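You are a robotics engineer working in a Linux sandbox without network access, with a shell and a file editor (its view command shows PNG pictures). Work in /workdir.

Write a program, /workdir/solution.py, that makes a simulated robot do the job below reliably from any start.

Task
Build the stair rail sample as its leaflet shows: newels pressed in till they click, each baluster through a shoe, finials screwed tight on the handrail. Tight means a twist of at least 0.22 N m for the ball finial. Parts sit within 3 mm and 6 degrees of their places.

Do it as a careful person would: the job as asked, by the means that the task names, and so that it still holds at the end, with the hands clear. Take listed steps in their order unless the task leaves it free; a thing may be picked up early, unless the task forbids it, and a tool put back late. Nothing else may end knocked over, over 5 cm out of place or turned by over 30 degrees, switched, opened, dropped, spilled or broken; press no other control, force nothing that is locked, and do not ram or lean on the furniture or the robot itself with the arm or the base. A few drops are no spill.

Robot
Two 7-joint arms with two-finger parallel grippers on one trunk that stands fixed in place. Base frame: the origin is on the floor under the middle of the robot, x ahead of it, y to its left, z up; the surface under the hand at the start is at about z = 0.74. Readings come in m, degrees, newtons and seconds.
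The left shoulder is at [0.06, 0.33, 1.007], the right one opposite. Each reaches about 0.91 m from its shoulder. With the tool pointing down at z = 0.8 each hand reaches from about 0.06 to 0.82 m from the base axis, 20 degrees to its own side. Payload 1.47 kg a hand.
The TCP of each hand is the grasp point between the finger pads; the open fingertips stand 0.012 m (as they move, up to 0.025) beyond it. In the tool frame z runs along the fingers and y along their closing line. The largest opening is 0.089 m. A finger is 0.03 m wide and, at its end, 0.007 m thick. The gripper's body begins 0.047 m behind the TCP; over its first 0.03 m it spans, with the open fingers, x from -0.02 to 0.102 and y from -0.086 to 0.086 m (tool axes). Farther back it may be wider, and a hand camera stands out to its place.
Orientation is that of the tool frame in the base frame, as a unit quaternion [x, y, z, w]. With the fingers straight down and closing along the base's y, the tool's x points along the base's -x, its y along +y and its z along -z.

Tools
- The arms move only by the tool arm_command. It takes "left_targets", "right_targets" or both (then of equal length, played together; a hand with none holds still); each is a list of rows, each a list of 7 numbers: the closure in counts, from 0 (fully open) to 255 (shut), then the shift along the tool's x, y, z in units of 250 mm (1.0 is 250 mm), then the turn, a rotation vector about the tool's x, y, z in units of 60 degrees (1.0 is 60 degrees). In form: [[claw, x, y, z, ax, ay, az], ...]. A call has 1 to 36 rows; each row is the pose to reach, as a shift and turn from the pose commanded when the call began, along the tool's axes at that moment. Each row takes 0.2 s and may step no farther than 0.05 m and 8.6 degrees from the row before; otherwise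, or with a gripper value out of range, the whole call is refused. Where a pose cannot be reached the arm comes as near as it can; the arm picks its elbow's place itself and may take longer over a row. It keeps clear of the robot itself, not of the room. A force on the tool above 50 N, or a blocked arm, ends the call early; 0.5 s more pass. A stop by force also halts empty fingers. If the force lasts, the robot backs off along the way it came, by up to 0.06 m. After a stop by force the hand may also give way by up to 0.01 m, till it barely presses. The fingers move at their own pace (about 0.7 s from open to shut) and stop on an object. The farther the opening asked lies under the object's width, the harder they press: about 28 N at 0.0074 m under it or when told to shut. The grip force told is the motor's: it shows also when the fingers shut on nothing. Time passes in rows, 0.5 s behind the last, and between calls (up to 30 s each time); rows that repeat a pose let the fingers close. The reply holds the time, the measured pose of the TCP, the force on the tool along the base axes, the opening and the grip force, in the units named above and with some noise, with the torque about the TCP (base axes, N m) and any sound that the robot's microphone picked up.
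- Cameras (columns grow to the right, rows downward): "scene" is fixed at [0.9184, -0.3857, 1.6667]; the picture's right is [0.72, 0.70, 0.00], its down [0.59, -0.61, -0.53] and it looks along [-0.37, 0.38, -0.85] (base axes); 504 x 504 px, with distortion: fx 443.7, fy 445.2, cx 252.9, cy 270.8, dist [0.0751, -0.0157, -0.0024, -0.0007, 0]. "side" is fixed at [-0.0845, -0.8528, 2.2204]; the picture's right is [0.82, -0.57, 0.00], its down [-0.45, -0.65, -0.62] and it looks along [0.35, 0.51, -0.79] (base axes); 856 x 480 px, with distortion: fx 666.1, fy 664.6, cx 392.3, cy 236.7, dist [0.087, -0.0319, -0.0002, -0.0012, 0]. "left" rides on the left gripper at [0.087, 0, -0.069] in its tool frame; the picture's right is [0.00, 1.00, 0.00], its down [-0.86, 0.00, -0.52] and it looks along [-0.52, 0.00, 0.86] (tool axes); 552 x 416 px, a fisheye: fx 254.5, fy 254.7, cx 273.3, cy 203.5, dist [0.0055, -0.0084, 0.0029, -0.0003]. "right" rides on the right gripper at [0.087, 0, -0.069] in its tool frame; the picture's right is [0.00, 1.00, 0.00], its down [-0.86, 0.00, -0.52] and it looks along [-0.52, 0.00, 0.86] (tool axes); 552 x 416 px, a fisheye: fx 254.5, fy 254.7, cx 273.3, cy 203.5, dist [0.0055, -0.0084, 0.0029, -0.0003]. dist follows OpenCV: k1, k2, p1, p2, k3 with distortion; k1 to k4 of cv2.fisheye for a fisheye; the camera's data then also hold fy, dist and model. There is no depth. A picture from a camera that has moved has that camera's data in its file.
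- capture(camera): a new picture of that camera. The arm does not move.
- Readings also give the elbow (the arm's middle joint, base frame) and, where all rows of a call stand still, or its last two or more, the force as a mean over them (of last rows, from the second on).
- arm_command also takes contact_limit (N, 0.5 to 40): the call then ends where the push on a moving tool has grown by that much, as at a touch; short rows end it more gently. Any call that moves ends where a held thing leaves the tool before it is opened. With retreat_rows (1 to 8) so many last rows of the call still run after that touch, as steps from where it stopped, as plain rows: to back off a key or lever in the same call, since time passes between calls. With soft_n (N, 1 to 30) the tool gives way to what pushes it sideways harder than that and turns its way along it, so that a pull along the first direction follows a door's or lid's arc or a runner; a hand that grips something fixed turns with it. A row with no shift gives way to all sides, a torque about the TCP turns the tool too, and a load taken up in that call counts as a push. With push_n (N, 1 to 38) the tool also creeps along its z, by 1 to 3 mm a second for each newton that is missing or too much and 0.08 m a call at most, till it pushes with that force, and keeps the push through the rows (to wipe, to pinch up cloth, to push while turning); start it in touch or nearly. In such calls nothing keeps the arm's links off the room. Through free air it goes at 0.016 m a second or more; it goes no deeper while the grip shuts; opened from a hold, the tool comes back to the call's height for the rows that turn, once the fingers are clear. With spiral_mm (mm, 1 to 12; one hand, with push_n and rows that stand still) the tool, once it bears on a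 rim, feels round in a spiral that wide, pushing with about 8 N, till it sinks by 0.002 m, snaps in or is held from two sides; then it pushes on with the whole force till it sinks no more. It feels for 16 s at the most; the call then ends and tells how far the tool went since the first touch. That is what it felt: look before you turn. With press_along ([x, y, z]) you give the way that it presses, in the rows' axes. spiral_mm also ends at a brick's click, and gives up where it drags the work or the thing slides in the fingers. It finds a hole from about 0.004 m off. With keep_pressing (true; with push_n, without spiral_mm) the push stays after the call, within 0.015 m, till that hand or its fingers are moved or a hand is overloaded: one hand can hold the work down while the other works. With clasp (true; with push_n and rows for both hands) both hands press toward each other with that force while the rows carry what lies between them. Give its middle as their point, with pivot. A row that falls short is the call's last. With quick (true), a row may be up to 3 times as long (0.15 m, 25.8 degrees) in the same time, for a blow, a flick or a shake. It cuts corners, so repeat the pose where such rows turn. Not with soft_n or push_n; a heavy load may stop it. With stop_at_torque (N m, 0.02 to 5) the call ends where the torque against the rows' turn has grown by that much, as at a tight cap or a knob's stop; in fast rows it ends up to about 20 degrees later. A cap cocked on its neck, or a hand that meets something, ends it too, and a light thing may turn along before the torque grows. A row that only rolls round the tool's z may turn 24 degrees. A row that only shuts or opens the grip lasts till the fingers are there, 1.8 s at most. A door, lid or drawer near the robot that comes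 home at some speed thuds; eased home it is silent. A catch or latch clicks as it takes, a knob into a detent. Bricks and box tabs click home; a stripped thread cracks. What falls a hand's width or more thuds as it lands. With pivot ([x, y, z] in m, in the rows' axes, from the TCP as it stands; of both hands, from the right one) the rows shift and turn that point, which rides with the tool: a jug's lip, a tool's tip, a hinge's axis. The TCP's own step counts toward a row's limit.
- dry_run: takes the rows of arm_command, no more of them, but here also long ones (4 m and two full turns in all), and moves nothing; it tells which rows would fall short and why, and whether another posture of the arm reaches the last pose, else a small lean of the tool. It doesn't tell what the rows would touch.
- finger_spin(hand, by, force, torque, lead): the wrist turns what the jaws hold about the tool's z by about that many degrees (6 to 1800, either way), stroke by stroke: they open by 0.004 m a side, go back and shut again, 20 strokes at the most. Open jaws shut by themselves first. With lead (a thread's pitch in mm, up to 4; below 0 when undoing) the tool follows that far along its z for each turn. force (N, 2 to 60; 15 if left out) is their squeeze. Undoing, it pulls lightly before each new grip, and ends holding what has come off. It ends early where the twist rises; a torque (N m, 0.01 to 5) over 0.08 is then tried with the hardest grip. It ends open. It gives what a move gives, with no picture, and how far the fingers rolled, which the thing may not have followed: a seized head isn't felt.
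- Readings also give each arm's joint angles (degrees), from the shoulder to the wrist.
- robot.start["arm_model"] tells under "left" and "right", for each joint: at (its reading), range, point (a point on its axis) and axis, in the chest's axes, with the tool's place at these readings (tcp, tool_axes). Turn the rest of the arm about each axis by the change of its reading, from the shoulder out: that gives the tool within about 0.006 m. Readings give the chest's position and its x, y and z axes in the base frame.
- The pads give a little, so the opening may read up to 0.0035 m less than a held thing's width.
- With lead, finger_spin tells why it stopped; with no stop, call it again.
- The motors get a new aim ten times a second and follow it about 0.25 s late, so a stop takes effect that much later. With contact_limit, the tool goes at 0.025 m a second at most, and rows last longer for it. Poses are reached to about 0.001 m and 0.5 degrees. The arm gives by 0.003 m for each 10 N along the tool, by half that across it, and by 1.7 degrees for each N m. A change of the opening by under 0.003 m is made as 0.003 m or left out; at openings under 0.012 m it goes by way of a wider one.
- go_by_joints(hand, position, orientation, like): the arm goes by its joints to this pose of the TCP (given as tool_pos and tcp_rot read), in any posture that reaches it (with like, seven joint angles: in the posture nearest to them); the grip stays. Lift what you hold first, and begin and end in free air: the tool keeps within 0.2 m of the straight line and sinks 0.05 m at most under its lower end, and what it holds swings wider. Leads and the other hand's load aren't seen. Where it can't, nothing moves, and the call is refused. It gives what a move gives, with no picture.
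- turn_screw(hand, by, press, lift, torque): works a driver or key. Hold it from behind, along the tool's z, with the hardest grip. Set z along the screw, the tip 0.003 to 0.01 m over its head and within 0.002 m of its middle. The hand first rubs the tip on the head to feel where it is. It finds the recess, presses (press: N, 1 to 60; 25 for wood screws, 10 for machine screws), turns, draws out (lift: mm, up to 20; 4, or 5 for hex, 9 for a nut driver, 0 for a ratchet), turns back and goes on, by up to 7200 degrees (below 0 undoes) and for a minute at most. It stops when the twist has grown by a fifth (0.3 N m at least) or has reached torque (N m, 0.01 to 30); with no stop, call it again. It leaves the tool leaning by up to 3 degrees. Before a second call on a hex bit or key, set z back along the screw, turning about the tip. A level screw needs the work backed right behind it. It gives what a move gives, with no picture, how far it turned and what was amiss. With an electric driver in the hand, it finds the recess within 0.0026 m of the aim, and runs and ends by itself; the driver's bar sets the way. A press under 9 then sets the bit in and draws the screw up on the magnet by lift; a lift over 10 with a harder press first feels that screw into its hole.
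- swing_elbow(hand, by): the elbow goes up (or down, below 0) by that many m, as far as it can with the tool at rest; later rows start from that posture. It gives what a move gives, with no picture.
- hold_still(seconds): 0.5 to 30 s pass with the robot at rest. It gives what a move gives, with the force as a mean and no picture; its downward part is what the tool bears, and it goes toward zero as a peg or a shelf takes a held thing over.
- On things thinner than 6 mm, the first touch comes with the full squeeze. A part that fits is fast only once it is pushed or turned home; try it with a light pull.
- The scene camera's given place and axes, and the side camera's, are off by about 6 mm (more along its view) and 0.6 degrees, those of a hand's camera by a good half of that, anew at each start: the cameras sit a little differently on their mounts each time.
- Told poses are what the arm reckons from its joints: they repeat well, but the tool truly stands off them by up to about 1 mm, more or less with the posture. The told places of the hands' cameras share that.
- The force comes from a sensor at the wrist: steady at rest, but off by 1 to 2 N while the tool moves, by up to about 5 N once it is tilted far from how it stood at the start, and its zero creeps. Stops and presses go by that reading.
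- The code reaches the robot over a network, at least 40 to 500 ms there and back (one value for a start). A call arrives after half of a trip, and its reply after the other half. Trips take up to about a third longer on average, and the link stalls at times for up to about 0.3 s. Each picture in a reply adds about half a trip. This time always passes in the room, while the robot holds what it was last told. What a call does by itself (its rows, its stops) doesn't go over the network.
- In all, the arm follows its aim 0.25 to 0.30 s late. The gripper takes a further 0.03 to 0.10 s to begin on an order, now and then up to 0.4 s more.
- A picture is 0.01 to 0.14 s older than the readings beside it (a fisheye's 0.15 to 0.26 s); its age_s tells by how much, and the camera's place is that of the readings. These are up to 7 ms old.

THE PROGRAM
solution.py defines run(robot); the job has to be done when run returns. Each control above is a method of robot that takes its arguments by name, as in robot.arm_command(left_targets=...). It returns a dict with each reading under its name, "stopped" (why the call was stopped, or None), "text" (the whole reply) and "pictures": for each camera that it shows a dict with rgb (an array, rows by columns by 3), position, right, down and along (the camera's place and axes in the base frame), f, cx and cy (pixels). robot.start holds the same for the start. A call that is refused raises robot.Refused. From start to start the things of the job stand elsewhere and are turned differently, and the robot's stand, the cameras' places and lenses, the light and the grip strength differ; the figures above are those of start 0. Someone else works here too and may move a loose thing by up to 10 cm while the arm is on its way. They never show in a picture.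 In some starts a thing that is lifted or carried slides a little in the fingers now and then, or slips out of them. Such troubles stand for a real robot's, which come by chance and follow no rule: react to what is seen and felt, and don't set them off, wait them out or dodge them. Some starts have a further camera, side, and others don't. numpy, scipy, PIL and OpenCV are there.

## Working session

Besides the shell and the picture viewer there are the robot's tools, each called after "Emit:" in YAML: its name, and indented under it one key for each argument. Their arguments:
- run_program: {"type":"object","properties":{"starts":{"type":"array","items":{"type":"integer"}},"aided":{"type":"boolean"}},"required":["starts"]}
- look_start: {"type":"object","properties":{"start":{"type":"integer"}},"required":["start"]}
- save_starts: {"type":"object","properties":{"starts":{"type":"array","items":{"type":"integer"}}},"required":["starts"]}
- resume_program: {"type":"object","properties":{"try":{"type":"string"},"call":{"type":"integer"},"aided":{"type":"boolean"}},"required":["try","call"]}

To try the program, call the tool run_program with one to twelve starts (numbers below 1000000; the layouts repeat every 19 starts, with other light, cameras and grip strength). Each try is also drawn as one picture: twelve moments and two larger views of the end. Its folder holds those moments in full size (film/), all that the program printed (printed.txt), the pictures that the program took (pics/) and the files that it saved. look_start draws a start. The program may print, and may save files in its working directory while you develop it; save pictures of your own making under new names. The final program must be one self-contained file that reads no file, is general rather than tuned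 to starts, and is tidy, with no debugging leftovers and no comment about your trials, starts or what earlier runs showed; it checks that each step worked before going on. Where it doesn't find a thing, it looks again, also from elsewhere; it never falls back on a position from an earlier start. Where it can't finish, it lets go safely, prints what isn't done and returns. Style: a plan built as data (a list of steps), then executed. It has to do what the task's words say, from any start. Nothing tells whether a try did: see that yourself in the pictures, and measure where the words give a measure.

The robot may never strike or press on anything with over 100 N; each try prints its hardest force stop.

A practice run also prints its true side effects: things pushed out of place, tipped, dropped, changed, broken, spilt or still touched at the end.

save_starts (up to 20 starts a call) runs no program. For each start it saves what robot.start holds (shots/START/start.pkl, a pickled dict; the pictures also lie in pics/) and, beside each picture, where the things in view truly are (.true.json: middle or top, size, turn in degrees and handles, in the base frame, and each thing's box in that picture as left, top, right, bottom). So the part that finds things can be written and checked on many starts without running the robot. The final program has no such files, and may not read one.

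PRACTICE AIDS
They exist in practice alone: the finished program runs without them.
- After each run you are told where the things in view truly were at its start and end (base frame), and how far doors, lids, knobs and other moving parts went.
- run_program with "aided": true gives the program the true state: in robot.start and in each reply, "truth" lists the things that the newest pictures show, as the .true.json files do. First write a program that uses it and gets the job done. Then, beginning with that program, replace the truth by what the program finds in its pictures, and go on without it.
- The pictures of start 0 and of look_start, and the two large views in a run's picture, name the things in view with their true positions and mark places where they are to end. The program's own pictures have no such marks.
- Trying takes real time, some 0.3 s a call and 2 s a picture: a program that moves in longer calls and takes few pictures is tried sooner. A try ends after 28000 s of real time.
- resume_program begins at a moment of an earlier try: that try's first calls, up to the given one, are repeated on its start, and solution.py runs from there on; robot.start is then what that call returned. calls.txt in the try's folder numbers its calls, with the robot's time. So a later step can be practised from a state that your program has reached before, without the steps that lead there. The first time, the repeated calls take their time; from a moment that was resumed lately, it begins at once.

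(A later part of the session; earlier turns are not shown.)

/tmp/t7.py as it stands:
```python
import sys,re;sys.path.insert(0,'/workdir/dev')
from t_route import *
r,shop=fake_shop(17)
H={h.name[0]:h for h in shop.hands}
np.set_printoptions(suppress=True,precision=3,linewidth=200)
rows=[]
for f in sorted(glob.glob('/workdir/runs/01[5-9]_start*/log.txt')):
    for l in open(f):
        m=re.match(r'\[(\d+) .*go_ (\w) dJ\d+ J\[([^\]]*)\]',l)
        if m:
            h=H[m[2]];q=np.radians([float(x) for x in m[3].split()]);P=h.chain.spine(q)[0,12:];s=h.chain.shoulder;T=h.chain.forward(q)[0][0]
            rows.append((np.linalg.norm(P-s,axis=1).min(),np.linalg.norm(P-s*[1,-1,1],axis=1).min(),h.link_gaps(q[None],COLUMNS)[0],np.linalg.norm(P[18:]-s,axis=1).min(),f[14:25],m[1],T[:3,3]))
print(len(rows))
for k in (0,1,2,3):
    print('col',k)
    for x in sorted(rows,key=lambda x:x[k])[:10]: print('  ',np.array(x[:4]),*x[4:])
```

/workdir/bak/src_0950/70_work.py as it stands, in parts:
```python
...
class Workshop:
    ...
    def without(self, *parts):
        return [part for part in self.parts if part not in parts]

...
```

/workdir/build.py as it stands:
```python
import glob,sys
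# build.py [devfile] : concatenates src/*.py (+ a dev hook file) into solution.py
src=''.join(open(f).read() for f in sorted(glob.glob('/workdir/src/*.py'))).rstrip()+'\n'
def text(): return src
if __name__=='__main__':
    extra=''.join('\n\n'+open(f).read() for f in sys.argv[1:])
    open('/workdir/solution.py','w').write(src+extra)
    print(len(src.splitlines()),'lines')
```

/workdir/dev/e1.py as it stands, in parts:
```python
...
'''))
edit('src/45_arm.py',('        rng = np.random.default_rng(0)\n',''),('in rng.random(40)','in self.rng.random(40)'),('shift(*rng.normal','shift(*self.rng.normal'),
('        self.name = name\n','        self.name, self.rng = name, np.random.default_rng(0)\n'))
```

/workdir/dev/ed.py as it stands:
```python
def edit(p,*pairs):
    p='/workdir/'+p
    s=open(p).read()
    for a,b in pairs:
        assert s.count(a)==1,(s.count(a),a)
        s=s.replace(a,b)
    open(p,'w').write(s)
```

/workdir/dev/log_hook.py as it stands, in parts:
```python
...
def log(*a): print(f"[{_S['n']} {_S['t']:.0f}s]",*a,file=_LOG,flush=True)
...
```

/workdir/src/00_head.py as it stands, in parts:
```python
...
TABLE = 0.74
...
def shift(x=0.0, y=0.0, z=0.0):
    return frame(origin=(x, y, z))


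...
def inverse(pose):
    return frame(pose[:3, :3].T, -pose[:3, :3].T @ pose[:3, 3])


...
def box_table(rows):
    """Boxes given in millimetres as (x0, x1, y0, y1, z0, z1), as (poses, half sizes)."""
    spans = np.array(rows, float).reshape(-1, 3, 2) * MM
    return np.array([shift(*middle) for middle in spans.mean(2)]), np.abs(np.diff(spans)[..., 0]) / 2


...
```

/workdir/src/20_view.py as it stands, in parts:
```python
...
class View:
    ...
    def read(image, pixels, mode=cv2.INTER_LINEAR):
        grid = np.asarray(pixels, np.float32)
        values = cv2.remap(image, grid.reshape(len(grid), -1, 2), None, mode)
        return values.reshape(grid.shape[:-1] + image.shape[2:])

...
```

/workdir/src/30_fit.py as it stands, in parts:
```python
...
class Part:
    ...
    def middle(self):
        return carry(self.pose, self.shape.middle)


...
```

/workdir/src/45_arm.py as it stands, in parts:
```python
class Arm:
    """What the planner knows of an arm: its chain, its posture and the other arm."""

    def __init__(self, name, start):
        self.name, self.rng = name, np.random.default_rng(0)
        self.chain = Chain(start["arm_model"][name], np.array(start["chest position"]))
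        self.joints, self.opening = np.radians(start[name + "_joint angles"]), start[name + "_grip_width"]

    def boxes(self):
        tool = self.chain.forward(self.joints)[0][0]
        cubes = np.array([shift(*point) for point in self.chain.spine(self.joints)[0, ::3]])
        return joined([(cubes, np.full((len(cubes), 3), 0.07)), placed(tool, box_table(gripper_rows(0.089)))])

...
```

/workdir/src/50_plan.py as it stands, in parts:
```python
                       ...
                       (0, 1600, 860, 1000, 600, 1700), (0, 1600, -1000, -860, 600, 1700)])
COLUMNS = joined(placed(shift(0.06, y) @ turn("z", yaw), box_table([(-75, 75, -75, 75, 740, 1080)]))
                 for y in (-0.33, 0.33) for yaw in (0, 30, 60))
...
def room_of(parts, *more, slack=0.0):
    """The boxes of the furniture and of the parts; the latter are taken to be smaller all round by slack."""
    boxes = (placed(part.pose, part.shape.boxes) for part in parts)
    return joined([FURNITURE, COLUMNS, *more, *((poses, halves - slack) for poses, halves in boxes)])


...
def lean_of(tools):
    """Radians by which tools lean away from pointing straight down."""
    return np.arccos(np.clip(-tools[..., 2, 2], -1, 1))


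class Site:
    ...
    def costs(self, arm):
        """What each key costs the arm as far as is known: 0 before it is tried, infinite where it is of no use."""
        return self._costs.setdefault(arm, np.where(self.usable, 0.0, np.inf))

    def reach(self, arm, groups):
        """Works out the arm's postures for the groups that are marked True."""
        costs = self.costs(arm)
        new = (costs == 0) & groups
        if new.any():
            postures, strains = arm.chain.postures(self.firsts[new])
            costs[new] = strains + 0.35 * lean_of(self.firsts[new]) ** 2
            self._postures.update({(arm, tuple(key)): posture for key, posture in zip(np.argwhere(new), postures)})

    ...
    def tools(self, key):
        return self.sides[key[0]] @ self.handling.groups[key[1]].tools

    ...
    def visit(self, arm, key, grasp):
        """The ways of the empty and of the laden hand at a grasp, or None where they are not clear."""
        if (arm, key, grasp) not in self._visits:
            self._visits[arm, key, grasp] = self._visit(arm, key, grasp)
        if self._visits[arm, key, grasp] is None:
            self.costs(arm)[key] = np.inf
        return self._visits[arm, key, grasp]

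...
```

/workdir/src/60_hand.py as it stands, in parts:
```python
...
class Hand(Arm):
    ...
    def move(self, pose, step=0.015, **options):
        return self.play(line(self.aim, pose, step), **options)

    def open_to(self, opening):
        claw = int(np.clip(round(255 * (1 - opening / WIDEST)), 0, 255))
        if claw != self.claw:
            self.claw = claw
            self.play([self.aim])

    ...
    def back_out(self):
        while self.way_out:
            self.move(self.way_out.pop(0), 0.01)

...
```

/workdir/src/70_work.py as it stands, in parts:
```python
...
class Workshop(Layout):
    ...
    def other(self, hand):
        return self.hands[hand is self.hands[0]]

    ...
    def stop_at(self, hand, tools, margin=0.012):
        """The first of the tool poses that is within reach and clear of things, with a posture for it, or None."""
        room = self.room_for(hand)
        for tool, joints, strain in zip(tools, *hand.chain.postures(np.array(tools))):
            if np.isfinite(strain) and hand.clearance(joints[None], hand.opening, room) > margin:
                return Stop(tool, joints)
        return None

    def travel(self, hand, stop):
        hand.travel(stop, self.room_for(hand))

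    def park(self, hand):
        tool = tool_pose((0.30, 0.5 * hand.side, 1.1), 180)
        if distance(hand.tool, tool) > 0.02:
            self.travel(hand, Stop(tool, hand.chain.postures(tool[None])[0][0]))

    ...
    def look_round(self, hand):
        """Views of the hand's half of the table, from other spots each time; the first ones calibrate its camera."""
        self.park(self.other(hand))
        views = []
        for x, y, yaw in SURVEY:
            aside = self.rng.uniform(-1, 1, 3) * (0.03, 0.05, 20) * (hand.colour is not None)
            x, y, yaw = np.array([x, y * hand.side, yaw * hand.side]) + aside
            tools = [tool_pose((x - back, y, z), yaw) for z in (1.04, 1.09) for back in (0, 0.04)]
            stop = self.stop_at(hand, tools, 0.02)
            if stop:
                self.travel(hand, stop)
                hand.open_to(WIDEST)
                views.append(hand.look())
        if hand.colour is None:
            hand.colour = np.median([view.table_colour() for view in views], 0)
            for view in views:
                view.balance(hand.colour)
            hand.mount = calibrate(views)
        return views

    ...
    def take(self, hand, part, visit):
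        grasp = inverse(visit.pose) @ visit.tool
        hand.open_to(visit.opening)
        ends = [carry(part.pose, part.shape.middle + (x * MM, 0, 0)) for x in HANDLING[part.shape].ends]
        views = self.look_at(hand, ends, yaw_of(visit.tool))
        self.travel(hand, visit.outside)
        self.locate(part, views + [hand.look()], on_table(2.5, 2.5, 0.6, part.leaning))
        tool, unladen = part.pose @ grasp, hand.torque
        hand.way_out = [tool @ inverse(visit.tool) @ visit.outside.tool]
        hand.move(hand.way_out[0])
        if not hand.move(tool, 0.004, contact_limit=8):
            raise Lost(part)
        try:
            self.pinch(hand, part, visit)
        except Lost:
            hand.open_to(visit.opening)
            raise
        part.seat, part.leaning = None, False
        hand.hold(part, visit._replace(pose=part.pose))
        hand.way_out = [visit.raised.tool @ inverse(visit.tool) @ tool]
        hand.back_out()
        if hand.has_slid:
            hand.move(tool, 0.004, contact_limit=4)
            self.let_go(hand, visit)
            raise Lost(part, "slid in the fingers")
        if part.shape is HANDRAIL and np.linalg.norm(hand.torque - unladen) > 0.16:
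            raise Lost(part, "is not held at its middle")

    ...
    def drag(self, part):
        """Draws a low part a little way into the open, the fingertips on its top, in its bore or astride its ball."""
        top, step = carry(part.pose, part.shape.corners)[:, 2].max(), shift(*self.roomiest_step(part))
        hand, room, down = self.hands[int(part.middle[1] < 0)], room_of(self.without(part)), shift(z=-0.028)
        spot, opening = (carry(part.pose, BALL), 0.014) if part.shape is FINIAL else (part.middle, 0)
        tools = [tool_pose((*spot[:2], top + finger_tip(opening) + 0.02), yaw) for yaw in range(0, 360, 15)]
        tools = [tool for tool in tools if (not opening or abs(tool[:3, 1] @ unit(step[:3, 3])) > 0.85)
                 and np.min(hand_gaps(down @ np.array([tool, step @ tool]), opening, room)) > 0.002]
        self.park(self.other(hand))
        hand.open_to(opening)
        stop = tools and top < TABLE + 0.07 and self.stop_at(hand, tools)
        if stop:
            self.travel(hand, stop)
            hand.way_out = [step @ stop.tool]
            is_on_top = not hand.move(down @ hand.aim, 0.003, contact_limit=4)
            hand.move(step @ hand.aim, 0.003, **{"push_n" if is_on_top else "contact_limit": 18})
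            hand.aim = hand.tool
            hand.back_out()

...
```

```bash
cd /workdir && export OMP_NUM_THREADS=1 OPENBLAS_NUM_THREADS=1 && cat >> /tmp/t7.py <<'E'
print('--- other shoulder, distinct')
seen=set()
for x in sorted(rows,key=lambda x:x[1])[:120]:
    if x[4] not in seen: seen.add(x[4]);print('  ',np.array(x[:4]),*x[4:])
E
python3 /tmp/t7.py | sed -n '/distinct/,$p'; grep -B8 -m1 "REFUSED" runs/016_start52/log.txt | cut -c1-170;  grep -A12 "^\[401 " runs/015_start45/log.txt | cut -c1-170 | head -20
```

```text
--- other shoulder, distinct
   [ 0.379  0.15  -0.004  0.605] 015_start45 401 [0.365 0.314 0.844]
   [0.378 0.161 0.007 0.514] 016_start55 483 [0.301 0.267 0.842]
   [0.379 0.166 0.013 0.516] 019_start74 237 [0.326 0.263 0.855]
   [0.381 0.169 0.017 0.556] 018_start66 442 [0.364 0.337 0.825]
   [0.382 0.17  0.018 0.559] 019_start85 440 [0.366 0.335 0.819]
   [0.381 0.172 0.021 0.556] 015_start47 395 [0.368 0.332 0.824]
   [0.358 0.176 0.026 0.419] 016_start54 177 [0.257 0.113 0.824]
   [0.381 0.182 0.025 0.545] 018_start69 194 [ 0.375 -0.203  0.871]
   [0.356 0.182 0.033 0.414] 015_start42 160 [0.251 0.138 0.82 ]
   [0.356 0.182 0.034 0.413] 019_start80 184 [0.258 0.136 0.838]
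   [0.358 0.185 0.032 0.418] 016_start61 253 [0.25  0.137 0.811]
   [0.369 0.191 0.039 0.422] 016_start52 516 [0.356 0.08  0.964]
   [0.382 0.194 0.042 0.574] 018_start71 164 [0.353 0.406 0.829]
   [0.374 0.2   0.048 0.477] 015_start39 418 [0.445 0.185 0.962]
   [0.374 0.202 0.05  0.473] 016_start58 593 [0.444 0.181 0.965]
   [0.377 0.205 0.035 0.458] 015_start44 420 [ 0.365 -0.107  1.008]
   [0.372 0.207 0.039 0.434] 015_start49 490 [ 0.36  -0.084  1.009]
   [0.376 0.208 0.038 0.456] 018_start63 424 [ 0.365 -0.106  1.016]
   [0.376 0.208 0.038 0.456] 019_start82 420 [ 0.365 -0.106  1.016]
   [0.369 0.21  0.058 0.45 ] 018_start73 355 [ 0.423 -0.159  0.974]
   [0.373 0.211 0.058 0.469] 019_start77 379 [0.446 0.177 0.967]
   [0.382 0.212 0.04  0.566] 018_start62 414 [ 0.42  -0.267  1.024]
   [0.373 0.212 0.054 0.633] 018_start72 149 [ 0.294 -0.395  0.832]
   [0.382 0.212 0.049 0.566] 015_start43 356 [ 0.465 -0.266  0.952]
   [0.382 0.212 0.049 0.566] 019_start81 402 [ 0.465 -0.266  0.952]
   [0.379 0.213 0.048 0.61 ] 016_start57 414 [ 0.307 -0.285  0.838]
   [0.381 0.216 0.048 0.548] 016_start50 504 [0.462 0.269 0.992]
   [0.375 0.22  0.05  0.445] 018_start68 428 [ 0.366 -0.081  1.014]
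   [0.374 0.22  0.067 0.446] 019_start79 556 [ 0.431 -0.087  1.001]
   [0.38  0.221 0.063 0.609] 016_start53 188 [ 0.298 -0.368  0.839]
   [0.374 0.222 0.069 0.446] 015_start41 382 [ 0.432 -0.086  1.   ]
   [0.373 0.224 0.071 0.443] 016_start60 496 [ 0.432 -0.086  1.006]
   [0.377 0.229 0.081 0.504] 019_start78 210 [0.389 0.268 0.828]
   [0.381 0.234 0.068 0.524] 015_start40 171 [0.46  0.262 0.813]
   [0.378 0.243 0.095 0.513] 016_start59 229 [0.39  0.267 0.823]
   [0.381 0.247 0.077 0.543] 018_start70 494 [0.303 0.238 0.981]
[235 396s] arm l 1r c126 d[-0.41  0.55 -0.42] a0.2  p [421.1 431.3 833.8] F [0.9, -1.0, 0.1] M [0.13, 0.1, 0.03] w 0.0451  left joints allow a turn about the tool's z of:
[236 401s] arm l 18r c126 d[ 0.  0. 70.] a0.0 {'contact_limit': 8} p [451.  418.7 772. ] F [0.9, -1.0, 0.3] M [0.13, 0.13, 0.03] w 0.0451  left joints allow a turn about 
[237 402s] arm l 1r c255 d[0. 0. 0.] a0.0  p [451.  418.8 772.3] F [0.8, -1.2, 0.5] M [0.18, 0.1, 0.06] w 0.0343  left joints allow a turn about the tool's z of: [110.0, 
[239 403s] look l
[239 403s]    fit finial moved [0.19 0.8  0.14] 0.0deg share 0.24/85 vs truth [ 0.89 -0.06  0.87] yaw -0.2 tilt 88.0/88
[240 405s] arm l 3r c255 d[-11.76  -0.05 -22.09] a0.0  p [450.8 418.9 797.7] F [0.7, -1.7, -0.1] M [0.23, 0.1, 0.09] w 0.0343  left joints allow a turn about the tool's z
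[240 405s] == put_down left
[241 407s] go_ l dJ1 J[ -12    4    2  144 -107  -22  -77]  p [464.  237.7 852.6] F [0.6, -0.9, -0.3] M [0.12, 0.05, 0.04] w 0.0343 
[241 407s] REFUSED go_by_joints it found no way there; nothing moved
[401 836s] go_ r dJ1 J[ 75  55   1  62 -45  66 -76]  p [367.8 312.1 846.9] F [0.3, 0.3, -0.7] M [-0.03, -0.02, -0.02] w 0.0688 
[403 837s] look r
[403 837s]    fit oak skirt moved [ 0.81  2.17 -0.03] 0.2deg share 0.58/229 vs truth [-0.01  1.88 -0.03] yaw 0.2 tilt 0.0/0
[404 840s] arm r 1r c57 d[-0.77  2.27  0.6 ] a0.2  p [370.1 315.7 847.1] F [0.9, 0.3, 0.2] M [-0.03, 0.1, -0.04] w 0.0688  right joints allow a turn about the tool's z of
[405 844s] arm r 20r c57 d[38.57  0.   65.96] a0.0 {'contact_limit': 8} p [382.3 313.5 771.1] F [0.7, 0.5, 0.3] M [-0.05, 0.09, -0.06] w 0.0688  right joints allow a turn
[406 846s] arm r 1r c255 d[0. 0. 0.] a0.0  p [382.1 313.6 771.2] F [0.7, 0.3, 0.1] M [-0.04, 0.07, -0.05] w 0.0592  right joints allow a turn about the tool's z of: [270.
[408 848s] look r
[408 848s]    fit oak skirt moved [-0.39  0.5   0.36] 0.0deg share 0.55/145 vs truth [-0.4   1.38  0.33] yaw 0.2 tilt 0.0/0
[409 850s] arm r 3r c255 d[-15.93   0.32 -18.84] a0.0  p [382.1 313.5 795.9] F [0.7, 0.0, -0.7] M [-0.01, 0.04, -0.01] w 0.0592  right joints allow a turn about the tool'
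[410 853s] go_ r dJ1 J[52 20  3 83 -6 84  5]  p [ 394.3  104.3 1008.2] F [0.6, 0.4, -0.4] M [-0.07, 0.09, -0.01] w 0.0592 
[411 856s] go_ r dJ3 J[  3  -2  -7 110  40  78  76]  p [ 524.6 -212.6 1066.8] F [0.8, 0.4, -0.6] M [-0.02, 0.09, 0.08] w 0.0592 
[412 857s] go_ r dJ3 J[  3  -1  -6 115  42  74  72]  p [ 524.3 -212.5 1026.6] F [0.6, 0.3, -0.3] M [-0.04, 0.07, 0.06] w 0.0592 
[414 858s] look r
```

```bash
cd /workdir && cat > /tmp/fs3.py <<'E'
import re,glob,sys,numpy as np
np.set_printoptions(suppress=True,precision=1,linewidth=200)
for f in sorted(glob.glob(f'/workdir/runs/{sys.argv[1]}_start*/log.txt')):
    L=open(f).read().splitlines()
    for i,l in enumerate(L):
        if '== screw' in l:
            j=max(k for k in range(i) if '== lower' in L[k])
            out=[];F0=None;p0=None
            for x in L[j:i+22]:
                m=re.search(r'\] (arm|fin) .* p \[([^\]]*)\] F \[([^\]]*)\]',x)
                if '== centre' in x: out.append('|')
                if 'inspect' in x: break
                if m:
                    p=np.array(m[2].split(),float);F=np.array(m[3].split(','),float)
                    if F0 is None: F0=F;p0=p;continue
                    if m[1]=='fin':
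                        r=re.search(r'rolled[^\d-]*(-?[\d.]+)',x);out.append(f"spin{r[1] if r else ''}{'T' if 'STOP' in x else ''}{(p-p0)}")
                    elif 'contact' in x: out.append(f"{p-p0}F{F-F0}")
            print(f[19:26],*out)
E
python3 /tmp/fs3.py 019 | cut -c1-330
```

```text
tart75/ [ -0.2  -0.6 -36.8]F[-0.5  0.3 -0.2] [  0.9  -0.4 -36.1]F[-0.9 -0.3 -0.1] [ -1.5   0.3 -40.4]F[0.4 0.2 0.4] | [ -1.4   0.2 -40.4]F[-0.9  0.7  0.6] spin1070.0[ -1.1   0.3 -43.4] spin900.0[ -1.2   0.6 -44.7] spin206.0T[ -0.9   0.6 -45. ]
tart75/ [  0.9  -0.4 -40.2]F[2.3 0.2 0.4] | [  1.   -0.4 -40.2]F[0.9 0.  0.8] spin1020.0[  0.6  -0.5 -43. ] spin900.0[  0.1  -0.7 -44.8] spin258.0T[  0.2  -0.5 -45.3]
tart76/ [  0.9  -0.8 -40.3]F[ 3.9 -0.9  0.2] | [  1.1  -0.8 -40.3]F[-0.2 -0.5  0.5] spin1060.0[  1.2  -0.9 -43.9] spin900.0[  1.1  -1.2 -46.1] spin207.0T[  1.5  -1.1 -46.3]
tart76/ [  0.9  -0.9 -35.6]F[ 0.4 -0.8  0.5] [  1.6  -0.6 -35.3]F[ 0.3 -0.7  0.3] [ -1.2   0.  -33.9]F[ 0.1 -0.4  0.9] [ -0.2   1.2 -33.9]F[ 0.2 -0.3  1. ] [  0.9  -1.4 -39.6]F[2.4 0.6 0.7] | [  1.   -1.4 -39.6]F[0.7 0.2 1. ] spin1040.0[  1.1  -1.6 -43.4] spin890.0[  1.4  -1.8 -45.3] spin233.0T[  1.4  -1.8 -45.3]
tart77/ [  0.3   0.3 -40.7]F[-0.2  0.4  0.5] | [  0.3   0.3 -40.7]F[-0.3  0.2  0.4] spin1060.0[ -0.4   0.5 -44.3] spin900.0[  0.    0.3 -46.3] spin205.0T[  0.    0.6 -46.2]
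tart77/ [  0.   -0.1 -39.6]F[-0.1  0.1  0.4] | [  0.   -0.1 -39.6]F[-0.3  0.2  0.4] spin1030.0[  0.6   0.  -42.6] spin900.0[  0.    0.2 -44.8] spin237.0T[  0.3   0.2 -44.8]
tart78/ [  0.3   0.2 -40.2]F[ 0.3 -0.1  0.4] | [  0.3   0.2 -40.2]F[ 0.5  0.9 -0.4] [  0.3   0.3 -40.2]F[ 0.  -0.3  0.2] spin1080.0[  0.7  -0.1 -42.9] spin900.0[  0.8  -0.2 -45.5] spin206.0T[  0.6   0.3 -45.2]
tart78/ [ -0.6   0.2 -40.3]F[0.  0.  0.2] | [ -0.6   0.2 -40.3]F[0.  0.1 0.4] spin1050.0[ -1.    0.2 -43.8] spin890.0[ -1.3   0.1 -45.7] spin206.0T[ -1.    0.2 -45.3]
tart79/ [  0.    0.1 -39.5]F[ 0.3 -0.3  0.8] | [  0.    0.1 -39.5]F[ 0.1 -0.2  0.4] spin1060.0[  0.8   0.2 -41.8] spin900.0[ -0.2   0.  -44.3] spin207.0T[  0.    0.2 -44.5]
tart79/ [  0.1   0.  -36.5]F[-0.1 -0.3  0.2] [  0.9  -0.6 -36.1]F[-0.6 -0.1  1.1] [ -0.4  -0.7 -40.1]F[ 2.1 -0.9  0.8] | [ -0.3  -0.7 -40.1]F[ 0.6 -0.1  0.9] spin1020.0[  0.1  -1.  -42.2] spin900.0[  0.1  -0.8 -45.6] spin233.0T[  0.4  -0.5 -46. ]
tart80/ [  1.4   1.2 -39.5]F[2.9 0.2 0.9] | [  1.5   1.2 -39.5]F[1.  0.  1.2] spin1070.0[  2.9   1.1 -42.7] spin900.0[  3.1   1.5 -45.6] spin207.0T[  2.8   1.5 -45.3]
tart80/ [ -0.2   0.1 -36.7]F[ 0.1 -0.3  0. ] [  0.3   0.1 -35.4]F[-0.1 -0.5  0.3] [ -1.3  -0.4 -39.8]F[ 1.2 -0.5  0.6] | [ -1.3  -0.4 -39.8]F[ 0.7 -0.7  0.6] spin1030.0[ -1.2  -0.2 -42.2] spin900.0[ -1.7  -0.2 -44.5] spin239.0T[ -0.9   0.2 -44.6]
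tart81/ [  0.3   0.3 -39.8]F[0.6 0.6 0.7] | [  0.3   0.3 -39.8]F[0.2 0.2 0.6] spin1020.0[  0.5   0.2 -42.6] spin890.0[  0.6   0.1 -45.7] spin257.0T[  1.3   0.4 -45.9]
tart81/ [  0.   -0.3 -40.3]F[ 0.2 -0.3  0.6] | [  0.   -0.4 -40.3]F[0.1 0.  0.4] spin1050.0[  0.5  -0.5 -42.4] spin900.0[  0.5  -0.6 -44.6] spin232.0T[ -0.2  -0.9 -45.1]
tart82/ [  0.6   0.2 -40. ]F[ 1.6 -0.5  0.4] | [  0.7   0.1 -40. ]F[0.3 0.2 0.3] spin1070.0[  0.3   0.2 -42.9] spin900.0[  0.3   0.3 -45.6] spin189.0T[  0.4   0.3 -46. ]
tart82/ [  0.3  -0.6 -39.8]F[-0.4 -0.5  0.9] | [  0.3  -0.6 -39.8]F[-0.2  0.   1. ] spin1020.0[ -0.1  -0.4 -42.4] spin900.0[ -0.2  -0.9 -44.5] spin242.0T[  0.   -0.7 -45.2]
tart83/ [  0.1   0.3 -39.5]F[-0.1 -0.2  0.8] | [  0.1   0.3 -39.5]F[-0.3 -0.4  0.6] spin1070.0[  0.4   0.2 -42.6] spin900.0[  1.    0.4 -44.6] spin183.0T[  0.9   0.3 -45.1]
tart83/ [  1.1   0.3 -36.5]F[ 1.6  0.2 -0.4] [  1.8   0.  -39.6]F[0.5 0.  0.7] | [  1.9   0.  -39.6]F[ 0.  -0.1  0.5] spin1030.0[  1.8  -0.5 -40.9] spin900.0[  2.   -0.3 -45. ] spin233.0T[  2.1  -0.1 -45.4]
tart84/ [ -0.1   0.2 -37.6]F[-0.4  0.  -0.3] [ -0.1  -0.7 -36.8]F[-0.5  0.3  0.2] [ -0.4   1.1 -38. ]F[-0.3 -0.6 -0.1] [  1.1   0.2 -36.1]F[-0.8  0.   0.2] [ -1.1   0.7 -40.8]F[-0.4 -0.3  0.5] | [ -1.1   0.7 -40.8]F[-0.3 -0.1  0.5] spin980.0[ -0.3   0.9 -43.6] spin900.0[ -1.    0.8 -46.2] spin283.0T[ -1.1   0.7 -46.1]
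tart84/ [  0.5  -0.5 -37.6]F[-0.7 -1.3 -0.4] [  1.1   0.  -36.4]F[-0.4 -0.5  0.3] [  0.   -1.  -40.6]F[3.1 0.4 0.7] | [  0.2  -0.9 -40.6]F[ 0.4 -1.1 -0.2] [  0.2  -0.9 -40.6]F[ 0.2 -0.7  0.3] spin1040.0[ -0.8  -1.  -43.3] spin900.0[ -0.6  -1.1 -45.7] spin206.0T[ -0.4  -1.1 -45.5]
tart85/ [  0.3   0.2 -36.6]F[-0.2 -0.1  1.3] [  0.6   0.6 -40. ]F[0.3 0.1 0.7] | [  0.6   0.6 -40. ]F[-0.1  0.5  0.5] spin1060.0[  0.4   0.4 -43.7] spin900.0[  0.8   0.7 -47.1] spin207.0T[  0.8   0.5 -47.7]
tart85/ [  0.4  -0.5 -40.3]F[0.4 0.3 0.9] | [  0.4  -0.4 -40.3]F[-0.1  0.1  0.6] spin1020.0[  0.4   0.6 -42.9] spin900.0[  0.   -0.2 -45.1] spin233.0T[  0.1  -0.1 -44.7]
```

```bash
cd /workdir && export OMP_NUM_THREADS=1 OPENBLAS_NUM_THREADS=1 && python3 - <<'E'
import sys;sys.path.insert(0,'dev')
from ed import edit
edit('src/50_plan.py',("box_table([(-75, 75, -75, 75, 740, 1080)]))","box_table([(-100, 100, -100, 100, 740, 1090)]))"),
("            costs[new] = strains + 0.35 * lean_of(self.firsts[new]) ** 2\n","            costs[new] = strains + 0.35 * lean_of(self.firsts[new]) ** 2 + arm.tries_at(self.firsts[new]) ** 2\n"))
edit('src/45_arm.py',('''    """What the planner knows of an arm: its chain, its posture and the other arm."""
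''','''    """What the planner knows of an arm: its chain, its posture and the grasps that it has tried."""
'''),
('''        self.name, self.rng = name, np.random.default_rng(0)
''','''        self.name, self.rng, self.tried = name, np.random.default_rng(0), []
'''),
('''    def boxes(self):
''','''    def tries_at(self, tools):
        """How often a grasp much like each of these has been tried; with the part still there, it was in vain."""
        tried = np.reshape(self.tried, (-1, 4, 4))
        is_near = np.linalg.norm(tools[:, None, :3, 3] - tried[:, :3, 3], axis=2) < 0.035
        cosines = (np.einsum("aij,bij->ab", tools[:, :3, :3], tried[:, :3, :3]) - 1) / 2
        return np.sum(is_near & (cosines > np.cos(np.radians(22))), 1)

    def boxes(self):
'''))
edit('src/70_work.py',('''        grasp = inverse(visit.pose) @ visit.tool
        hand.open_to(visit.opening)
''','''        grasp = inverse(visit.pose) @ visit.tool
        hand.tried.append(visit.tool)
        hand.open_to(visit.opening)
'''),
('''        hand, room, down = self.hands[int(part.middle[1] < 0)], room_of(self.without(part)), shift(z=-0.028)
''','''        room, down = room_of(self.without(part)), shift(z=-0.028)
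'''),
('''        self.park(self.other(hand))
        hand.open_to(opening)
        stop = tools and top < TABLE + 0.07 and self.stop_at(hand, tools)
        if stop:
            self.travel(hand, stop)
            hand.way_out = [step @ stop.tool]
            is_on_top = not hand.move(down @ hand.aim, 0.003, contact_limit=4)
            hand.move(step @ hand.aim, 0.003, **{"push_n" if is_on_top else "contact_limit": 18})
            hand.aim = hand.tool
            hand.back_out()
''','''        for hand in sorted(self.hands, key=lambda hand: -hand.side * spot[1]) if tools and top < TABLE + 0.07 else []:
            self.park(self.other(hand))
            hand.open_to(opening)
            stop = self.stop_at(hand, tools)
            if stop:
                self.travel(hand, stop)
                hand.way_out = [step @ stop.tool]
                is_on_top = not hand.move(down @ hand.aim, 0.003, contact_limit=4)
                hand.move(step @ hand.aim, 0.003, **{"push_n" if is_on_top else "contact_limit": 18})
                hand.aim = hand.tool
                hand.back_out()
                return
'''))
E
python3 build.py; awk 'length>120' src/*.py
(timeout 3000 python3 dev/t_route.py 17 0 1 2 3 4 5 6 7 > /tmp/r1.txt 2>&1 &) ; (timeout 3000 python3 dev/t_route.py 8 9 10 11 12 13 14 15 16 18 > /tmp/r2.txt 2>&1 &); sleep 5; for s in 77 79 80; do echo == $s; grep -B7 -A6 "TROUBLE in \(take\|build\|lower\|put\)" runs/019_start$s/log.txt | cut -c1-210 | grep -v "look " | head -70; done
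```

```text
2124 lines
== 77
[76 146s] go_ l dJ2 J[59 52  2 58 -2 70 -1]  p [ 405.6 -262.4  858.5] F [0.0, 0.7, 0.6] M [-0.11, 0.01, 0.0] w 0.0412 
[78 147s]    fit shoe moved [ 0.9   0.25 -0.16] 0.2deg share 0.88/53 vs truth [-0.42 -1.   -0.16] yaw -0.4 tilt 0.0/0
[79 148s] arm l 1r c135 d[ 0.05 -1.02 -0.32] a0.2  p [ 406.5 -261.3  858.1] F [0.0, 0.5, 0.3] M [-0.07, -0.01, 0.0] w 0.0412  left joints allow a turn about the tool's z of: [190.0, -190.0]
[80 154s] arm l 23r c135 d[-0. -0. 90.] a0.0 {'contact_limit': 8} p [ 406.2 -261.7  768.3] F [0.1, 0.1, 0.5] M [-0.01, 0.03, 0.0] w 0.0412  left joints allow a turn about the tool's z of: [190.0, -190.0]
[81 155s] arm l 1r c255 d[0. 0. 0.] a0.0  p [ 406.2 -261.7  768.3] F [0.0, 0.1, 0.5] M [-0.01, 0.01, 0.0] w 0.0  left joints allow a turn about the tool's z of: [190.0, -190.0]
[82 156s] arm l 1r c135 d[0. 0. 0.] a0.0  p [ 406.2 -261.7  768.3] F [0.0, 0.2, 0.5] M [-0.02, 0.02, 0.0] w 0.0412  left joints allow a turn about the tool's z of: [190.0, -190.0]
[82 156s] TROUBLE in take the shoe is not where it was
[82 156s] TROUBLE in build_in the shoe is not where it was
[82 156s] == clear_hands
[83 159s] arm l 10r c135 d[  0.   0. -90.] a0.0  p [ 406.3 -261.3  858.3] F [0.0, 0.3, -0.1] M [-0.04, 0.01, 0.0] w 0.0412  left joints allow a turn about the tool's z of: [190.0, -190.0]
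[83 159s] == search_for shoe
[84 160s] go_ l dJ0 J[57 34  3 82 -2 65  0]  p [ 375.  -209.5  897.8] F [0.0, 0.1, 0.4] M [0.0, 0.01, 0.0] w 0.0412 
[85 164s] go_ l dJ5 J[  -2    8   -5   96    0   76 -156]  p [ 574.3  393.7 1040.6] F [-0.1, 0.1, 0.3] M [0.0, -0.01, 0.0] w 0.0412 
[86 165s] arm l 1r c0 d[0. 0. 0.] a0.0  p [ 574.9  392.8 1039.6] F [0.0, 0.1, 0.3] M [-0.01, 0.0, 0.0] w 0.0884  left joints allow a turn about the tool's z of: [20.0, -330.0]
--
[463 838s]    fit oak skirt moved [-0.   -0.76  0.25] 0.2deg share 0.58/278 vs truth [ 0.84 -0.8   0.25] yaw 0.2 tilt 0.0/0
[464 839s] arm l 1r c57 d[0.07 1.22 0.25] a0.2  p [657.4 525.1 802.8] F [2.3, -0.7, 0.3] M [0.04, 0.21, 0.02] w 0.0689  left joints allow a turn about the tool's z of: [250.0, -350.0]
[465 844s] arm l 18r c57 d[-0. -0. 70.] a0.0 {'contact_limit': 8} p [716.1 509.1 767.6] F [2.4, -0.9, 0.2] M [0.05, 0.21, 0.04] w 0.0689  left joints allow a turn about the tool's z of: [280.0, -360.0]
[466 845s] arm l 1r c255 d[0. 0. 0.] a0.0  p [716.4 510.2 767.8] F [2.0, -0.9, 0.1] M [0.05, 0.17, 0.06] w 0.0588  left joints allow a turn about the tool's z of: [280.0, -360.0]
[468 846s]    fit oak skirt moved [ 0.29 -0.6   0.58] 0.0deg share 0.62/349 vs truth [ 1.13 -1.4  -0.18] yaw 0.2 tilt 0.0/0
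[469 848s] arm l 3r c255 d[ 21.62  -0.19 -12.36] a0.0  p [716.3 510.4 792.1] F [2.4, -0.8, 0.3] M [0.06, 0.22, 0.03] w 0.0 STOP stopped in row 3 (left hand): the held thing left the tool; the commanded pose is 
[469 848s] TROUBLE in take the oak skirt slipped out of the fingers
[469 848s] TROUBLE in build_in the oak skirt slipped out of the fingers
[469 848s] == clear_hands
[469 848s] == search_for oak skirt
[470 851s] go_ l dJ1 J[  9  24   1  80 -11  68 -64]  p [ 688.1  260.1 1022.8] F [0.3, 0.5, -0.1] M [-0.08, 0.04, -0.01] w 0.0 
[471 852s] go_ l dJ1 J[  8  28   0  67   0  85 -88]  p [ 663.4  241.5 1039.5] F [-0.1, 0.7, 0.2] M [-0.11, -0.02, 0.0] w 0.0 
[472 854s] arm l 1r c0 d[0. 0. 0.] a0.0  p [ 663.4  241.5 1039.6] F [-0.2, 0.6, 0.4] M [-0.09, -0.02, 0.0] w 0.0888  left joints allow a turn about the tool's z of: [90.0, -280.0]
== 79
[105 219s] arm l 1r c94 d[-0.09  1.29  0.41] a0.3  p [624.2  78.3 836.5] F [0.4, 0.1, 0.1] M [-0.01, 0.05, 0.01] w 0.0564  left joints allow a turn about the tool's z of: [130.0, -270.0]
[106 223s] arm l 18r c94 d[ 0.  0. 70.] a0.0 {'contact_limit': 8} p [624.1  78.3 766.1] F [0.3, -0.3, 0.1] M [0.04, 0.04, 0.0] w 0.0564  left joints allow a turn about the tool's z of: [130.0, -270.0]
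[107 225s] arm l 1r c255 d[0. 0. 0.] a0.0  p [624.   78.4 766.2] F [-0.3, 0.0, 0.3] M [0.04, 0.05, 0.0] w 0.046  left joints allow a turn about the tool's z of: [130.0, -270.0]
[109 226s]    fit shoe rail moved [-0.78  0.22 -0.47] 0.0deg share 0.69/224 vs truth [-1.07  0.27 -0.99] yaw 0.3 tilt 0.0/0
[110 228s] arm l 3r c255 d[ -0.23   0.08 -25.23] a0.0  p [624.1  78.6 791.9] F [0.4, 0.0, -1.4] M [0.0, 0.05, -0.01] w 0.046  left joints allow a turn about the tool's z of: [130.0, -270.0]
[111 230s] go_ l dJ3 J[ 25  22   0 103   0  54 -65]  p [570.   85.1 885.9] F [0.2, -0.2, 1.6] M [0.0, 0.03, -0.01] w 0.0 STOP stopped (left hand): the held thing left the tool; the commanded pose is now the mea
[111 230s] TROUBLE in build_in the shoe rail slipped out of the fingers
[111 230s] == clear_hands
[111 230s] == search_for shoe rail
[112 231s] go_ l dJ2 J[ 10  34  -2  59   1  88 -87]  p [ 680.2  230.7 1039.7] F [0.5, 0.1, 0.1] M [-0.02, 0.07, 0.0] w 0.0 
[113 233s] arm l 1r c0 d[0. 0. 0.] a0.0  p [ 680.2  230.2 1039.6] F [0.4, 0.3, 0.1] M [-0.03, 0.05, 0.0] w 0.0889  left joints allow a turn about the tool's z of: [90.0, -270.0]
[116 236s] go_ l dJ1 J[  3 -22  -1 127   0  75 -96]  p [ 425.   315.5 1040.1] F [0.2, 0.1, 0.4] M [-0.01, 0.03, -0.01] w 0.0889 
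--
[431 840s] arm l 1r c106 d[-0.53  0.49 -0.45] a0.3  p [461.7 320.9 968.4] F [1.1, 0.3, -0.1] M [0.0, 0.14, 0.04] w 0.052  left joints allow a turn about the tool's z of: [160.0, -200.0]
[432 844s] arm l 18r c106 d[ 0.  0. 70.] a0.0 {'contact_limit': 8} p [426.8 339.8 910.7] F [1.0, 0.5, -0.2] M [-0.02, 0.14, 0.05] w 0.052  left joints allow a turn about the tool's z of: [160.0, -190.0]
[433 846s] arm l 1r c255 d[0. 0. 0.] a0.0  p [426.9 339.6 910.9] F [1.2, 0.3, -0.1] M [-0.02, 0.15, 0.04] w 0.0421  left joints allow a turn about the tool's z of: [160.0, -190.0]
[435 848s]    fit white newel moved [-0.26 -0.73  0.03] 0.0deg share 0.64/420 vs truth [-0.75 -0.02  1.  ] yaw 0.7 tilt 0.0/0
[436 849s] arm l 3r c255 d[-14.63  -0.43 -20.47] a0.0  p [426.6 339.6 936.1] F [1.1, 0.3, -2.0] M [-0.02, 0.13, 0.03] w 0.0421  left joints allow a turn about the tool's z of: [160.0, -190.0]
[437 851s] go_ l dJ7 J[  5  17   0  92  -3 105  -4]  p [472.3 304.  986.8] F [1.1, 0.5, 0.1] M [-0.05, 0.14, 0.04] w 0.0 STOP stopped (left hand): the held thing left the tool; the commanded pose is now the mea
[437 851s] TROUBLE in build_in the white newel slipped out of the fingers
[437 851s] == clear_hands
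[437 851s] == search_for white newel
[438 854s] go_ l dJ3 J[  -7   14    3   87    0   79 -150]  p [ 608.4  369.2 1040. ] F [0.7, 0.5, 0.1] M [-0.07, 0.12, 0.0] w 0.0 
[439 856s] arm l 1r c0 d[0. 0. 0.] a0.0  p [ 608.3  369.4 1039.9] F [0.8, 0.4, 0.3] M [-0.06, 0.13, -0.01] w 0.0889  left joints allow a turn about the tool's z of: [20.0, -330.0]
[442 860s] go_ l dJ2 J[  3  19  -2  80   1  81 -71]  p [ 633.   321.6 1039.8] F [0.9, 0.6, 0.1] M [-0.08, 0.15, 0.0] w 0.0889 
--
[596 1144s] arm l 1r c57 d[0.16 0.75 0.28] a0.1  p [643.8 600.8 803. ] F [0.2, 0.8, 0.7] M [-0.01, 0.11, -0.05] w 0.0689  left joints allow a turn about the tool's z of: [40.0, -300.0]
[597 1148s] arm l 18r c57 d[ 0.  0. 70.] a0.0 {'contact_limit': 8} p [688.  558.3 767.6] F [0.3, 0.9, 0.5] M [-0.04, 0.1, -0.06] w 0.0689  left joints allow a turn about the tool's z of: [40.0, -300.0]
[598 1150s] arm l 1r c255 d[0. 0. 0.] a0.0  p [687.8 558.8 767.5] F [0.3, 0.9, 0.7] M [-0.02, 0.11, -0.07] w 0.0588  left joints allow a turn about the tool's z of: [40.0, -300.0]
[600 1151s]    fit oak skirt moved [-0.52 -0.54  0.13] 0.0deg share 0.67/330 vs truth [-0.99 -0.81  0.02] yaw 0.2 tilt 0.0/0
[601 1152s] arm l 3r c255 d[ 21.44  -0.12 -12.25] a0.0  p [687.2 558.5 792. ] F [0.3, 0.9, 0.2] M [-0.03, 0.1, -0.07] w 0.0588  left joints allow a turn about the tool's z of: [50.0, -300.0]
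[602 1155s] go_ l dJ7 J[ -24   18    7  111   76   44 -114]  p [678.5 409.4 945.5] F [-1.3, -1.0, 2.5] M [0.22, 0.16, 0.22] w 0.0 STOP stopped (left hand): the held thing left the tool; the commanded pose is no
[602 1155s] TROUBLE in build_in the oak skirt slipped out of the fingers
[602 1155s] == clear_hands
[602 1155s] == search_for oak skirt
[603 1157s] go_ l dJ1 J[   1   17    1   83    0   80 -149]  p [ 623.2  317.2 1040.1] F [0.7, 0.5, 0.7] M [-0.09, 0.13, 0.0] w 0.0 
[604 1158s] arm l 1r c0 d[0. 0. 0.] a0.0  p [ 623.1  317.2 1040. ] F [0.9, 0.6, 0.3] M [-0.09, 0.14, 0.0] w 0.0889  left joints allow a turn about the tool's z of: [30.0, -350.0]
[607 1162s] go_ l dJ0 J[  4  35   0  57   0  88 -95]  p [ 690.5  289.4 1039.5] F [0.2, 1.0, 0.4] M [-0.16, 0.04, -0.01] w 0.0889 
--
[676 1286s]    fit oak skirt moved [-1.38  4.3  -0.24] 1.2deg share 0.26/275 vs truth [-0.35 -0.37  0.6 ] yaw -1.1 tilt 100.0/90
[677 1287s] arm l 1r c57 d[-3.75  1.53  3.39] a1.2  p [652.  156.2 851.1] F [0.8, 0.9, 0.5] M [-0.12, 0.09, 0.07] w 0.0689  left joints allow a turn about the tool's z of: [130.0, -240.0]
[678 1292s] arm l 18r c57 d[ 0. -0. 70.] a0.0 {'contact_limit': 8} p [644.4 195.8 793.8] F [0.6, 0.7, 0.8] M [-0.13, 0.05, 0.04] w 0.0689  left joints allow a turn about the tool's z of: [140.0, -250.0]
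[679 1293s] arm l 1r c255 d[0. 0. 0.] a0.0  p [644.3 195.7 793.6] F [0.6, 0.6, 0.9] M [-0.13, 0.06, 0.05] w 0.0593  left joints allow a turn about the tool's z of: [140.0, -250.0]
[681 1294s]    fit oak skirt moved [-0.77 -0.87  1.23] 0.0deg share 0.14/390 vs truth [-1.13 -2.24  0.82] yaw -1.1 tilt 100.0/90
[682 1296s] arm l 1r c57 d[0. 0. 0.] a0.0  p [644.4 195.8 793.6] F [0.7, 0.6, 0.7] M [-0.12, 0.06, 0.05] w 0.0689  left joints allow a turn about the tool's z of: [140.0, -250.0]
[682 1296s] TROUBLE in take the oak skirt is not where it was
[682 1296s] TROUBLE in build_in the oak skirt is not where it was
[682 1296s] == clear_hands
[683 1298s] arm l 8r c57 d[  0.    -0.12 -70.56] a0.0  p [652.3 156.  851.2] F [0.6, 0.7, 0.7] M [-0.14, 0.06, 0.04] w 0.0692  left joints allow a turn about the tool's z of: [130.0, -240.0]
[683 1298s] == search_for oak skirt
[684 1300s] go_ l dJ2 J[  7  33   2  60  -1  88 -65]  p [ 675.8  239.3 1039.4] F [0.3, 0.3, -0.1] M [-0.04, 0.07, 0.0] w 0.0689 
[685 1301s] arm l 1r c0 d[0. 0. 0.] a0.0  p [ 676.2  239.7 1039.5] F [0.7, 0.9, 0.5] M [-0.15, 0.11, 0.0] w 0.0889  left joints allow a turn about the tool's z of: [120.0, -250.0]
== 80
[447 860s] arm l 1r c77 d[-0.64  1.64 -0.92] a0.4  p [404.5 -20.2 840.3] F [-0.5, -0.4, 0.0] M [0.05, -0.06, 0.0] w 0.0622  left joints allow a turn about the tool's z of: [140.0, -260.0]
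[448 865s] arm l 18r c77 d[-0.  0. 70.] a0.0 {'contact_limit': 8} p [404.1 -20.2 769.8] F [-0.5, -0.2, 0.3] M [0.02, -0.05, 0.0] w 0.0622  left joints allow a turn about the tool's z of: [170.0, -260.0]
[449 866s] arm l 1r c255 d[0. 0. 0.] a0.0  p [404.  -20.2 770. ] F [-1.2, 0.0, 0.3] M [-0.01, -0.03, 0.01] w 0.0522  left joints allow a turn about the tool's z of: [170.0, -260.0]
[451 868s]    fit handrail moved [-0.71 -0.02 -0.12] 0.0deg share 0.82/87 vs truth [-2.41  0.87  0.51] yaw -0.1 tilt 0.0/0
[452 869s] arm l 3r c255 d[  0.33  -0.07 -24.69] a0.0  p [406.2 -21.3 797.6] F [0.3, -0.5, 4.3] M [0.08, 0.0, -0.25] w 0.0488  left joints allow a turn about the tool's z of: [170.0, -260.0]
[453 870s] arm l 7r c255 d[ 0. -0. 25.] a0.0 {'contact_limit': 4} p [404.7 -21.5 803.9] F [-1.9, -0.2, 3.4] M [0.08, 0.0, 0.01] w 0.0 STOP stopped in row 1 (left hand): the force on the tool changed by as much 
[453 870s] TROUBLE in take the handrail slipped out of the fingers
[453 870s] TROUBLE in build_in the handrail slipped out of the fingers
[453 870s] == clear_hands
[454 874s] arm l 13r c255 d[ -0.   0. -60.] a0.0 {'contact_limit': 6} p [404.1 -20.8 862.1] F [-0.5, -0.4, 0.1] M [0.06, -0.06, 0.0] w 0.0  left joints allow a turn about the tool's z of: [140.0, -220.0]
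[454 874s] == search_for handrail
[455 876s] go_ l dJ1 J[  17  -14    1  119    0   75 -102]  p [ 445.7  204.2 1044.1] F [-0.6, -0.5, 0.0] M [0.06, -0.07, 0.0] w 0.0 
[456 878s] go_ l dJ0 J[  -8   12    0   90    0   78 -159]  p [ 594.4  408.1 1039.9] F [-0.7, -0.7, 0.3] M [0.1, -0.08, 0.0] w 0.0 
[457 879s] arm l 1r c0 d[0. 0. 0.] a0.0  p [ 594.5  407.3 1040. ] F [-0.6, -0.6, 0.3] M [0.07, -0.07, 0.0] w 0.0888  left joints allow a turn about the tool's z of: [20.0, -340.0]
--
[506 947s] == drag handrail
[507 979s] arm r 1r c255 d[0. 0. 0.] a0.0  p [ 430.8 -381.9 1040.2] F [-0.3, 0.3, -0.7] M [-0.05, -0.04, -0.01] w 0.0  right joints allow a turn about the tool's z of: [80.0, -340.0]
[508 983s] go_ r dJ1 J[ 24 -24   0 138   0  67 -44]  p [ 378.7 -189.5  984.7] F [-0.4, 0.2, -1.0] M [-0.03, -0.06, -0.01] w 0.0 
[509 986s] go_ r dJ0 J[  40   13    0  126    0   41 -140]  p [419.5 -21.7 824.2] F [-0.1, 0.0, -1.0] M [0.0, -0.03, -0.01] w 0.0 
[510 989s] arm r 10r c255 d[ 0.  0. 28.] a0.0 {'contact_limit': 4} p [419.7 -21.8 804.6] F [-0.3, 0.3, -0.7] M [-0.05, -0.04, 0.0] w 0.0 STOP stopped in row 9 (right hand): the force on the tool changed by as m
[511 991s] arm r 10r c255 d[29.99  0.71  0.  ] a0.0 {'push_n': 18} p [399.2 -19.7 804.9] F [7.8, -1.3, 15.4] M [-0.13, -0.12, 0.06] w 0.0  right joints allow a turn about the tool's z of: [350.0, -40.0]
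[512 993s] arm r 3r c255 d[  9.07  -1.68 -19.63] a1.1  p [380.8 -23.4 812.4] F [-0.2, 0.4, -0.8] M [-0.06, -0.02, -0.01] w 0.0  right joints allow a turn about the tool's z of: [320.0, -40.0]
[512 993s] TROUBLE in build_in the handrail cannot be brought to its place as it lay
[512 993s] == clear_hands
[512 993s] == search_for handrail
[513 994s] go_ r dJ0 J[  41   -6    3  144    1   43 -137]  p [335.7 -65.4 852. ] F [-0.1, 0.3, -0.9] M [-0.04, -0.01, 0.0] w 0.0 
[514 997s] go_ r dJ1 J[-34 -36  -1 126  -1  89 -35]  p [ 298.1 -500.3 1100.6] F [-0.3, 0.1, -1.2] M [-0.02, -0.03, 0.0] w 0.0 
[515 1000s] go_ l dJ3 J[  -2   18    3   82   -1   80 -157]  p [ 624.8  327.8 1039.2] F [0.0, 0.0, 0.1] M [-0.01, 0.02, -0.01] w 0.0888 
```

```bash
sleep 570; cat /tmp/r1.txt /tmp/r2.txt
```

```text
17 sim 712 cpu 71 ffi*:l-33,55(2.7) ffi*:r-23,65(3.0 15s)
0 sim 750 cpu 77 ssh*:r50,50A30(4.9) ffi*:l-18,70(2.9) ffi*:l-28,60(4.7)
1 sim 720 cpu 57 ffi*:l-23,65(2.8) ffi*:l-28,60(3.4)
2 sim 709 cpu 67 ffi*:l53,-35(3.0) ffi*:r-28,60(2.7 10s)
3 sim 742 cpu 94 ffi*:l-38,50(2.6) ffi*:l-22,-22(2.2 35s) ffi*:l-33,55(2.6)
4 sim 722 cpu 56 ffi*:l-23,65(3.0) ffi*:r-23,65(3.0)
5 sim 715 cpu 80 ffi*:r43,-45(2.9 14s) ffi*:r-38,50(2.8 14s)
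6 sim 721 cpu 64 ffi*:l-23,65(3.6 14s) ffi*:l-33,55(2.7 10s)
8 sim 750 cpu 67 ssh*:r40,40A-15(3.8) ffi*:l-13,75(3.4) ffi*:l43,-45(2.9)
9 sim 727 cpu 63 ffi*:l-28,60(3.1) ffi*:r-38,50(2.8 11s)
10 sim 763 cpu 89 ffi*:l-28,60(3.1) ffi*:l-10,20(5.4 26s) ffi*:r-28,60(2.8)
11 sim 741 cpu 72 ffi*:l48,-40(2.7) ffi*:r43,-45(2.9 13s)
12 sim 789 cpu 135 ffi*:l-28,60(2.4) ffi*:r-23,65(2.8 11s) wne*:l45,45(5.4 28s) NO-oak newel 6s NO-oak newel 16s one*:l35,35(3.1 26s)
13 sim 778 cpu 117 ffi*:l-12,-12(1.9 26s) ffi*:l48,-40(3.1) ffi*:l-33,55(2.8 10s) wne*:l30,30(2.5 25s)
```

```bash
sleep 500; cat /tmp/r1.txt /tmp/r2.txt; pgrep -f t_route
```

```text
17 sim 712 cpu 71 ffi*:l-33,55(2.7) ffi*:r-23,65(3.0 15s)
0 sim 750 cpu 77 ssh*:r50,50A30(4.9) ffi*:l-18,70(2.9) ffi*:l-28,60(4.7)
1 sim 720 cpu 57 ffi*:l-23,65(2.8) ffi*:l-28,60(3.4)
2 sim 709 cpu 67 ffi*:l53,-35(3.0) ffi*:r-28,60(2.7 10s)
3 sim 742 cpu 94 ffi*:l-38,50(2.6) ffi*:l-22,-22(2.2 35s) ffi*:l-33,55(2.6)
4 sim 722 cpu 56 ffi*:l-23,65(3.0) ffi*:r-23,65(3.0)
5 sim 715 cpu 80 ffi*:r43,-45(2.9 14s) ffi*:r-38,50(2.8 14s)
6 sim 721 cpu 64 ffi*:l-23,65(3.6 14s) ffi*:l-33,55(2.7 10s)
7 sim 718 cpu 71 ffi*:r-23,65(2.8) ffi*:r-18,70(3.7 16s)
8 sim 750 cpu 67 ssh*:r40,40A-15(3.8) ffi*:l-13,75(3.4) ffi*:l43,-45(2.9)
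9 sim 727 cpu 63 ffi*:l-28,60(3.1) ffi*:r-38,50(2.8 11s)
10 sim 763 cpu 89 ffi*:l-28,60(3.1) ffi*:l-10,20(5.4 26s) ffi*:r-28,60(2.8)
11 sim 741 cpu 72 ffi*:l48,-40(2.7) ffi*:r43,-45(2.9 13s)
12 sim 789 cpu 135 ffi*:l-28,60(2.4) ffi*:r-23,65(2.8 11s) wne*:l45,45(5.4 28s) NO-oak newel 6s NO-oak newel 16s one*:l35,35(3.1 26s)
13 sim 778 cpu 117 ffi*:l-12,-12(1.9 26s) ffi*:l48,-40(3.1) ffi*:l-33,55(2.8 10s) wne*:l30,30(2.5 25s)
14 sim 731 cpu 65 ffi*:l-23,65(3.6) ffi*:r43,-45(3.1)
15 sim 748 cpu 133 ffi*:l2,2(1.6 53s) ffi*:l-33,55(2.8) ffi*:r53,-35(2.7 14s)
16 sim 707 cpu 55 ffi*:r-18,70(3.0) ffi*:r-23,65(2.7)
18 sim 725 cpu 75 ffi*:l-28,60(2.6) ffi*:l-33,55(2.5 11s)
```

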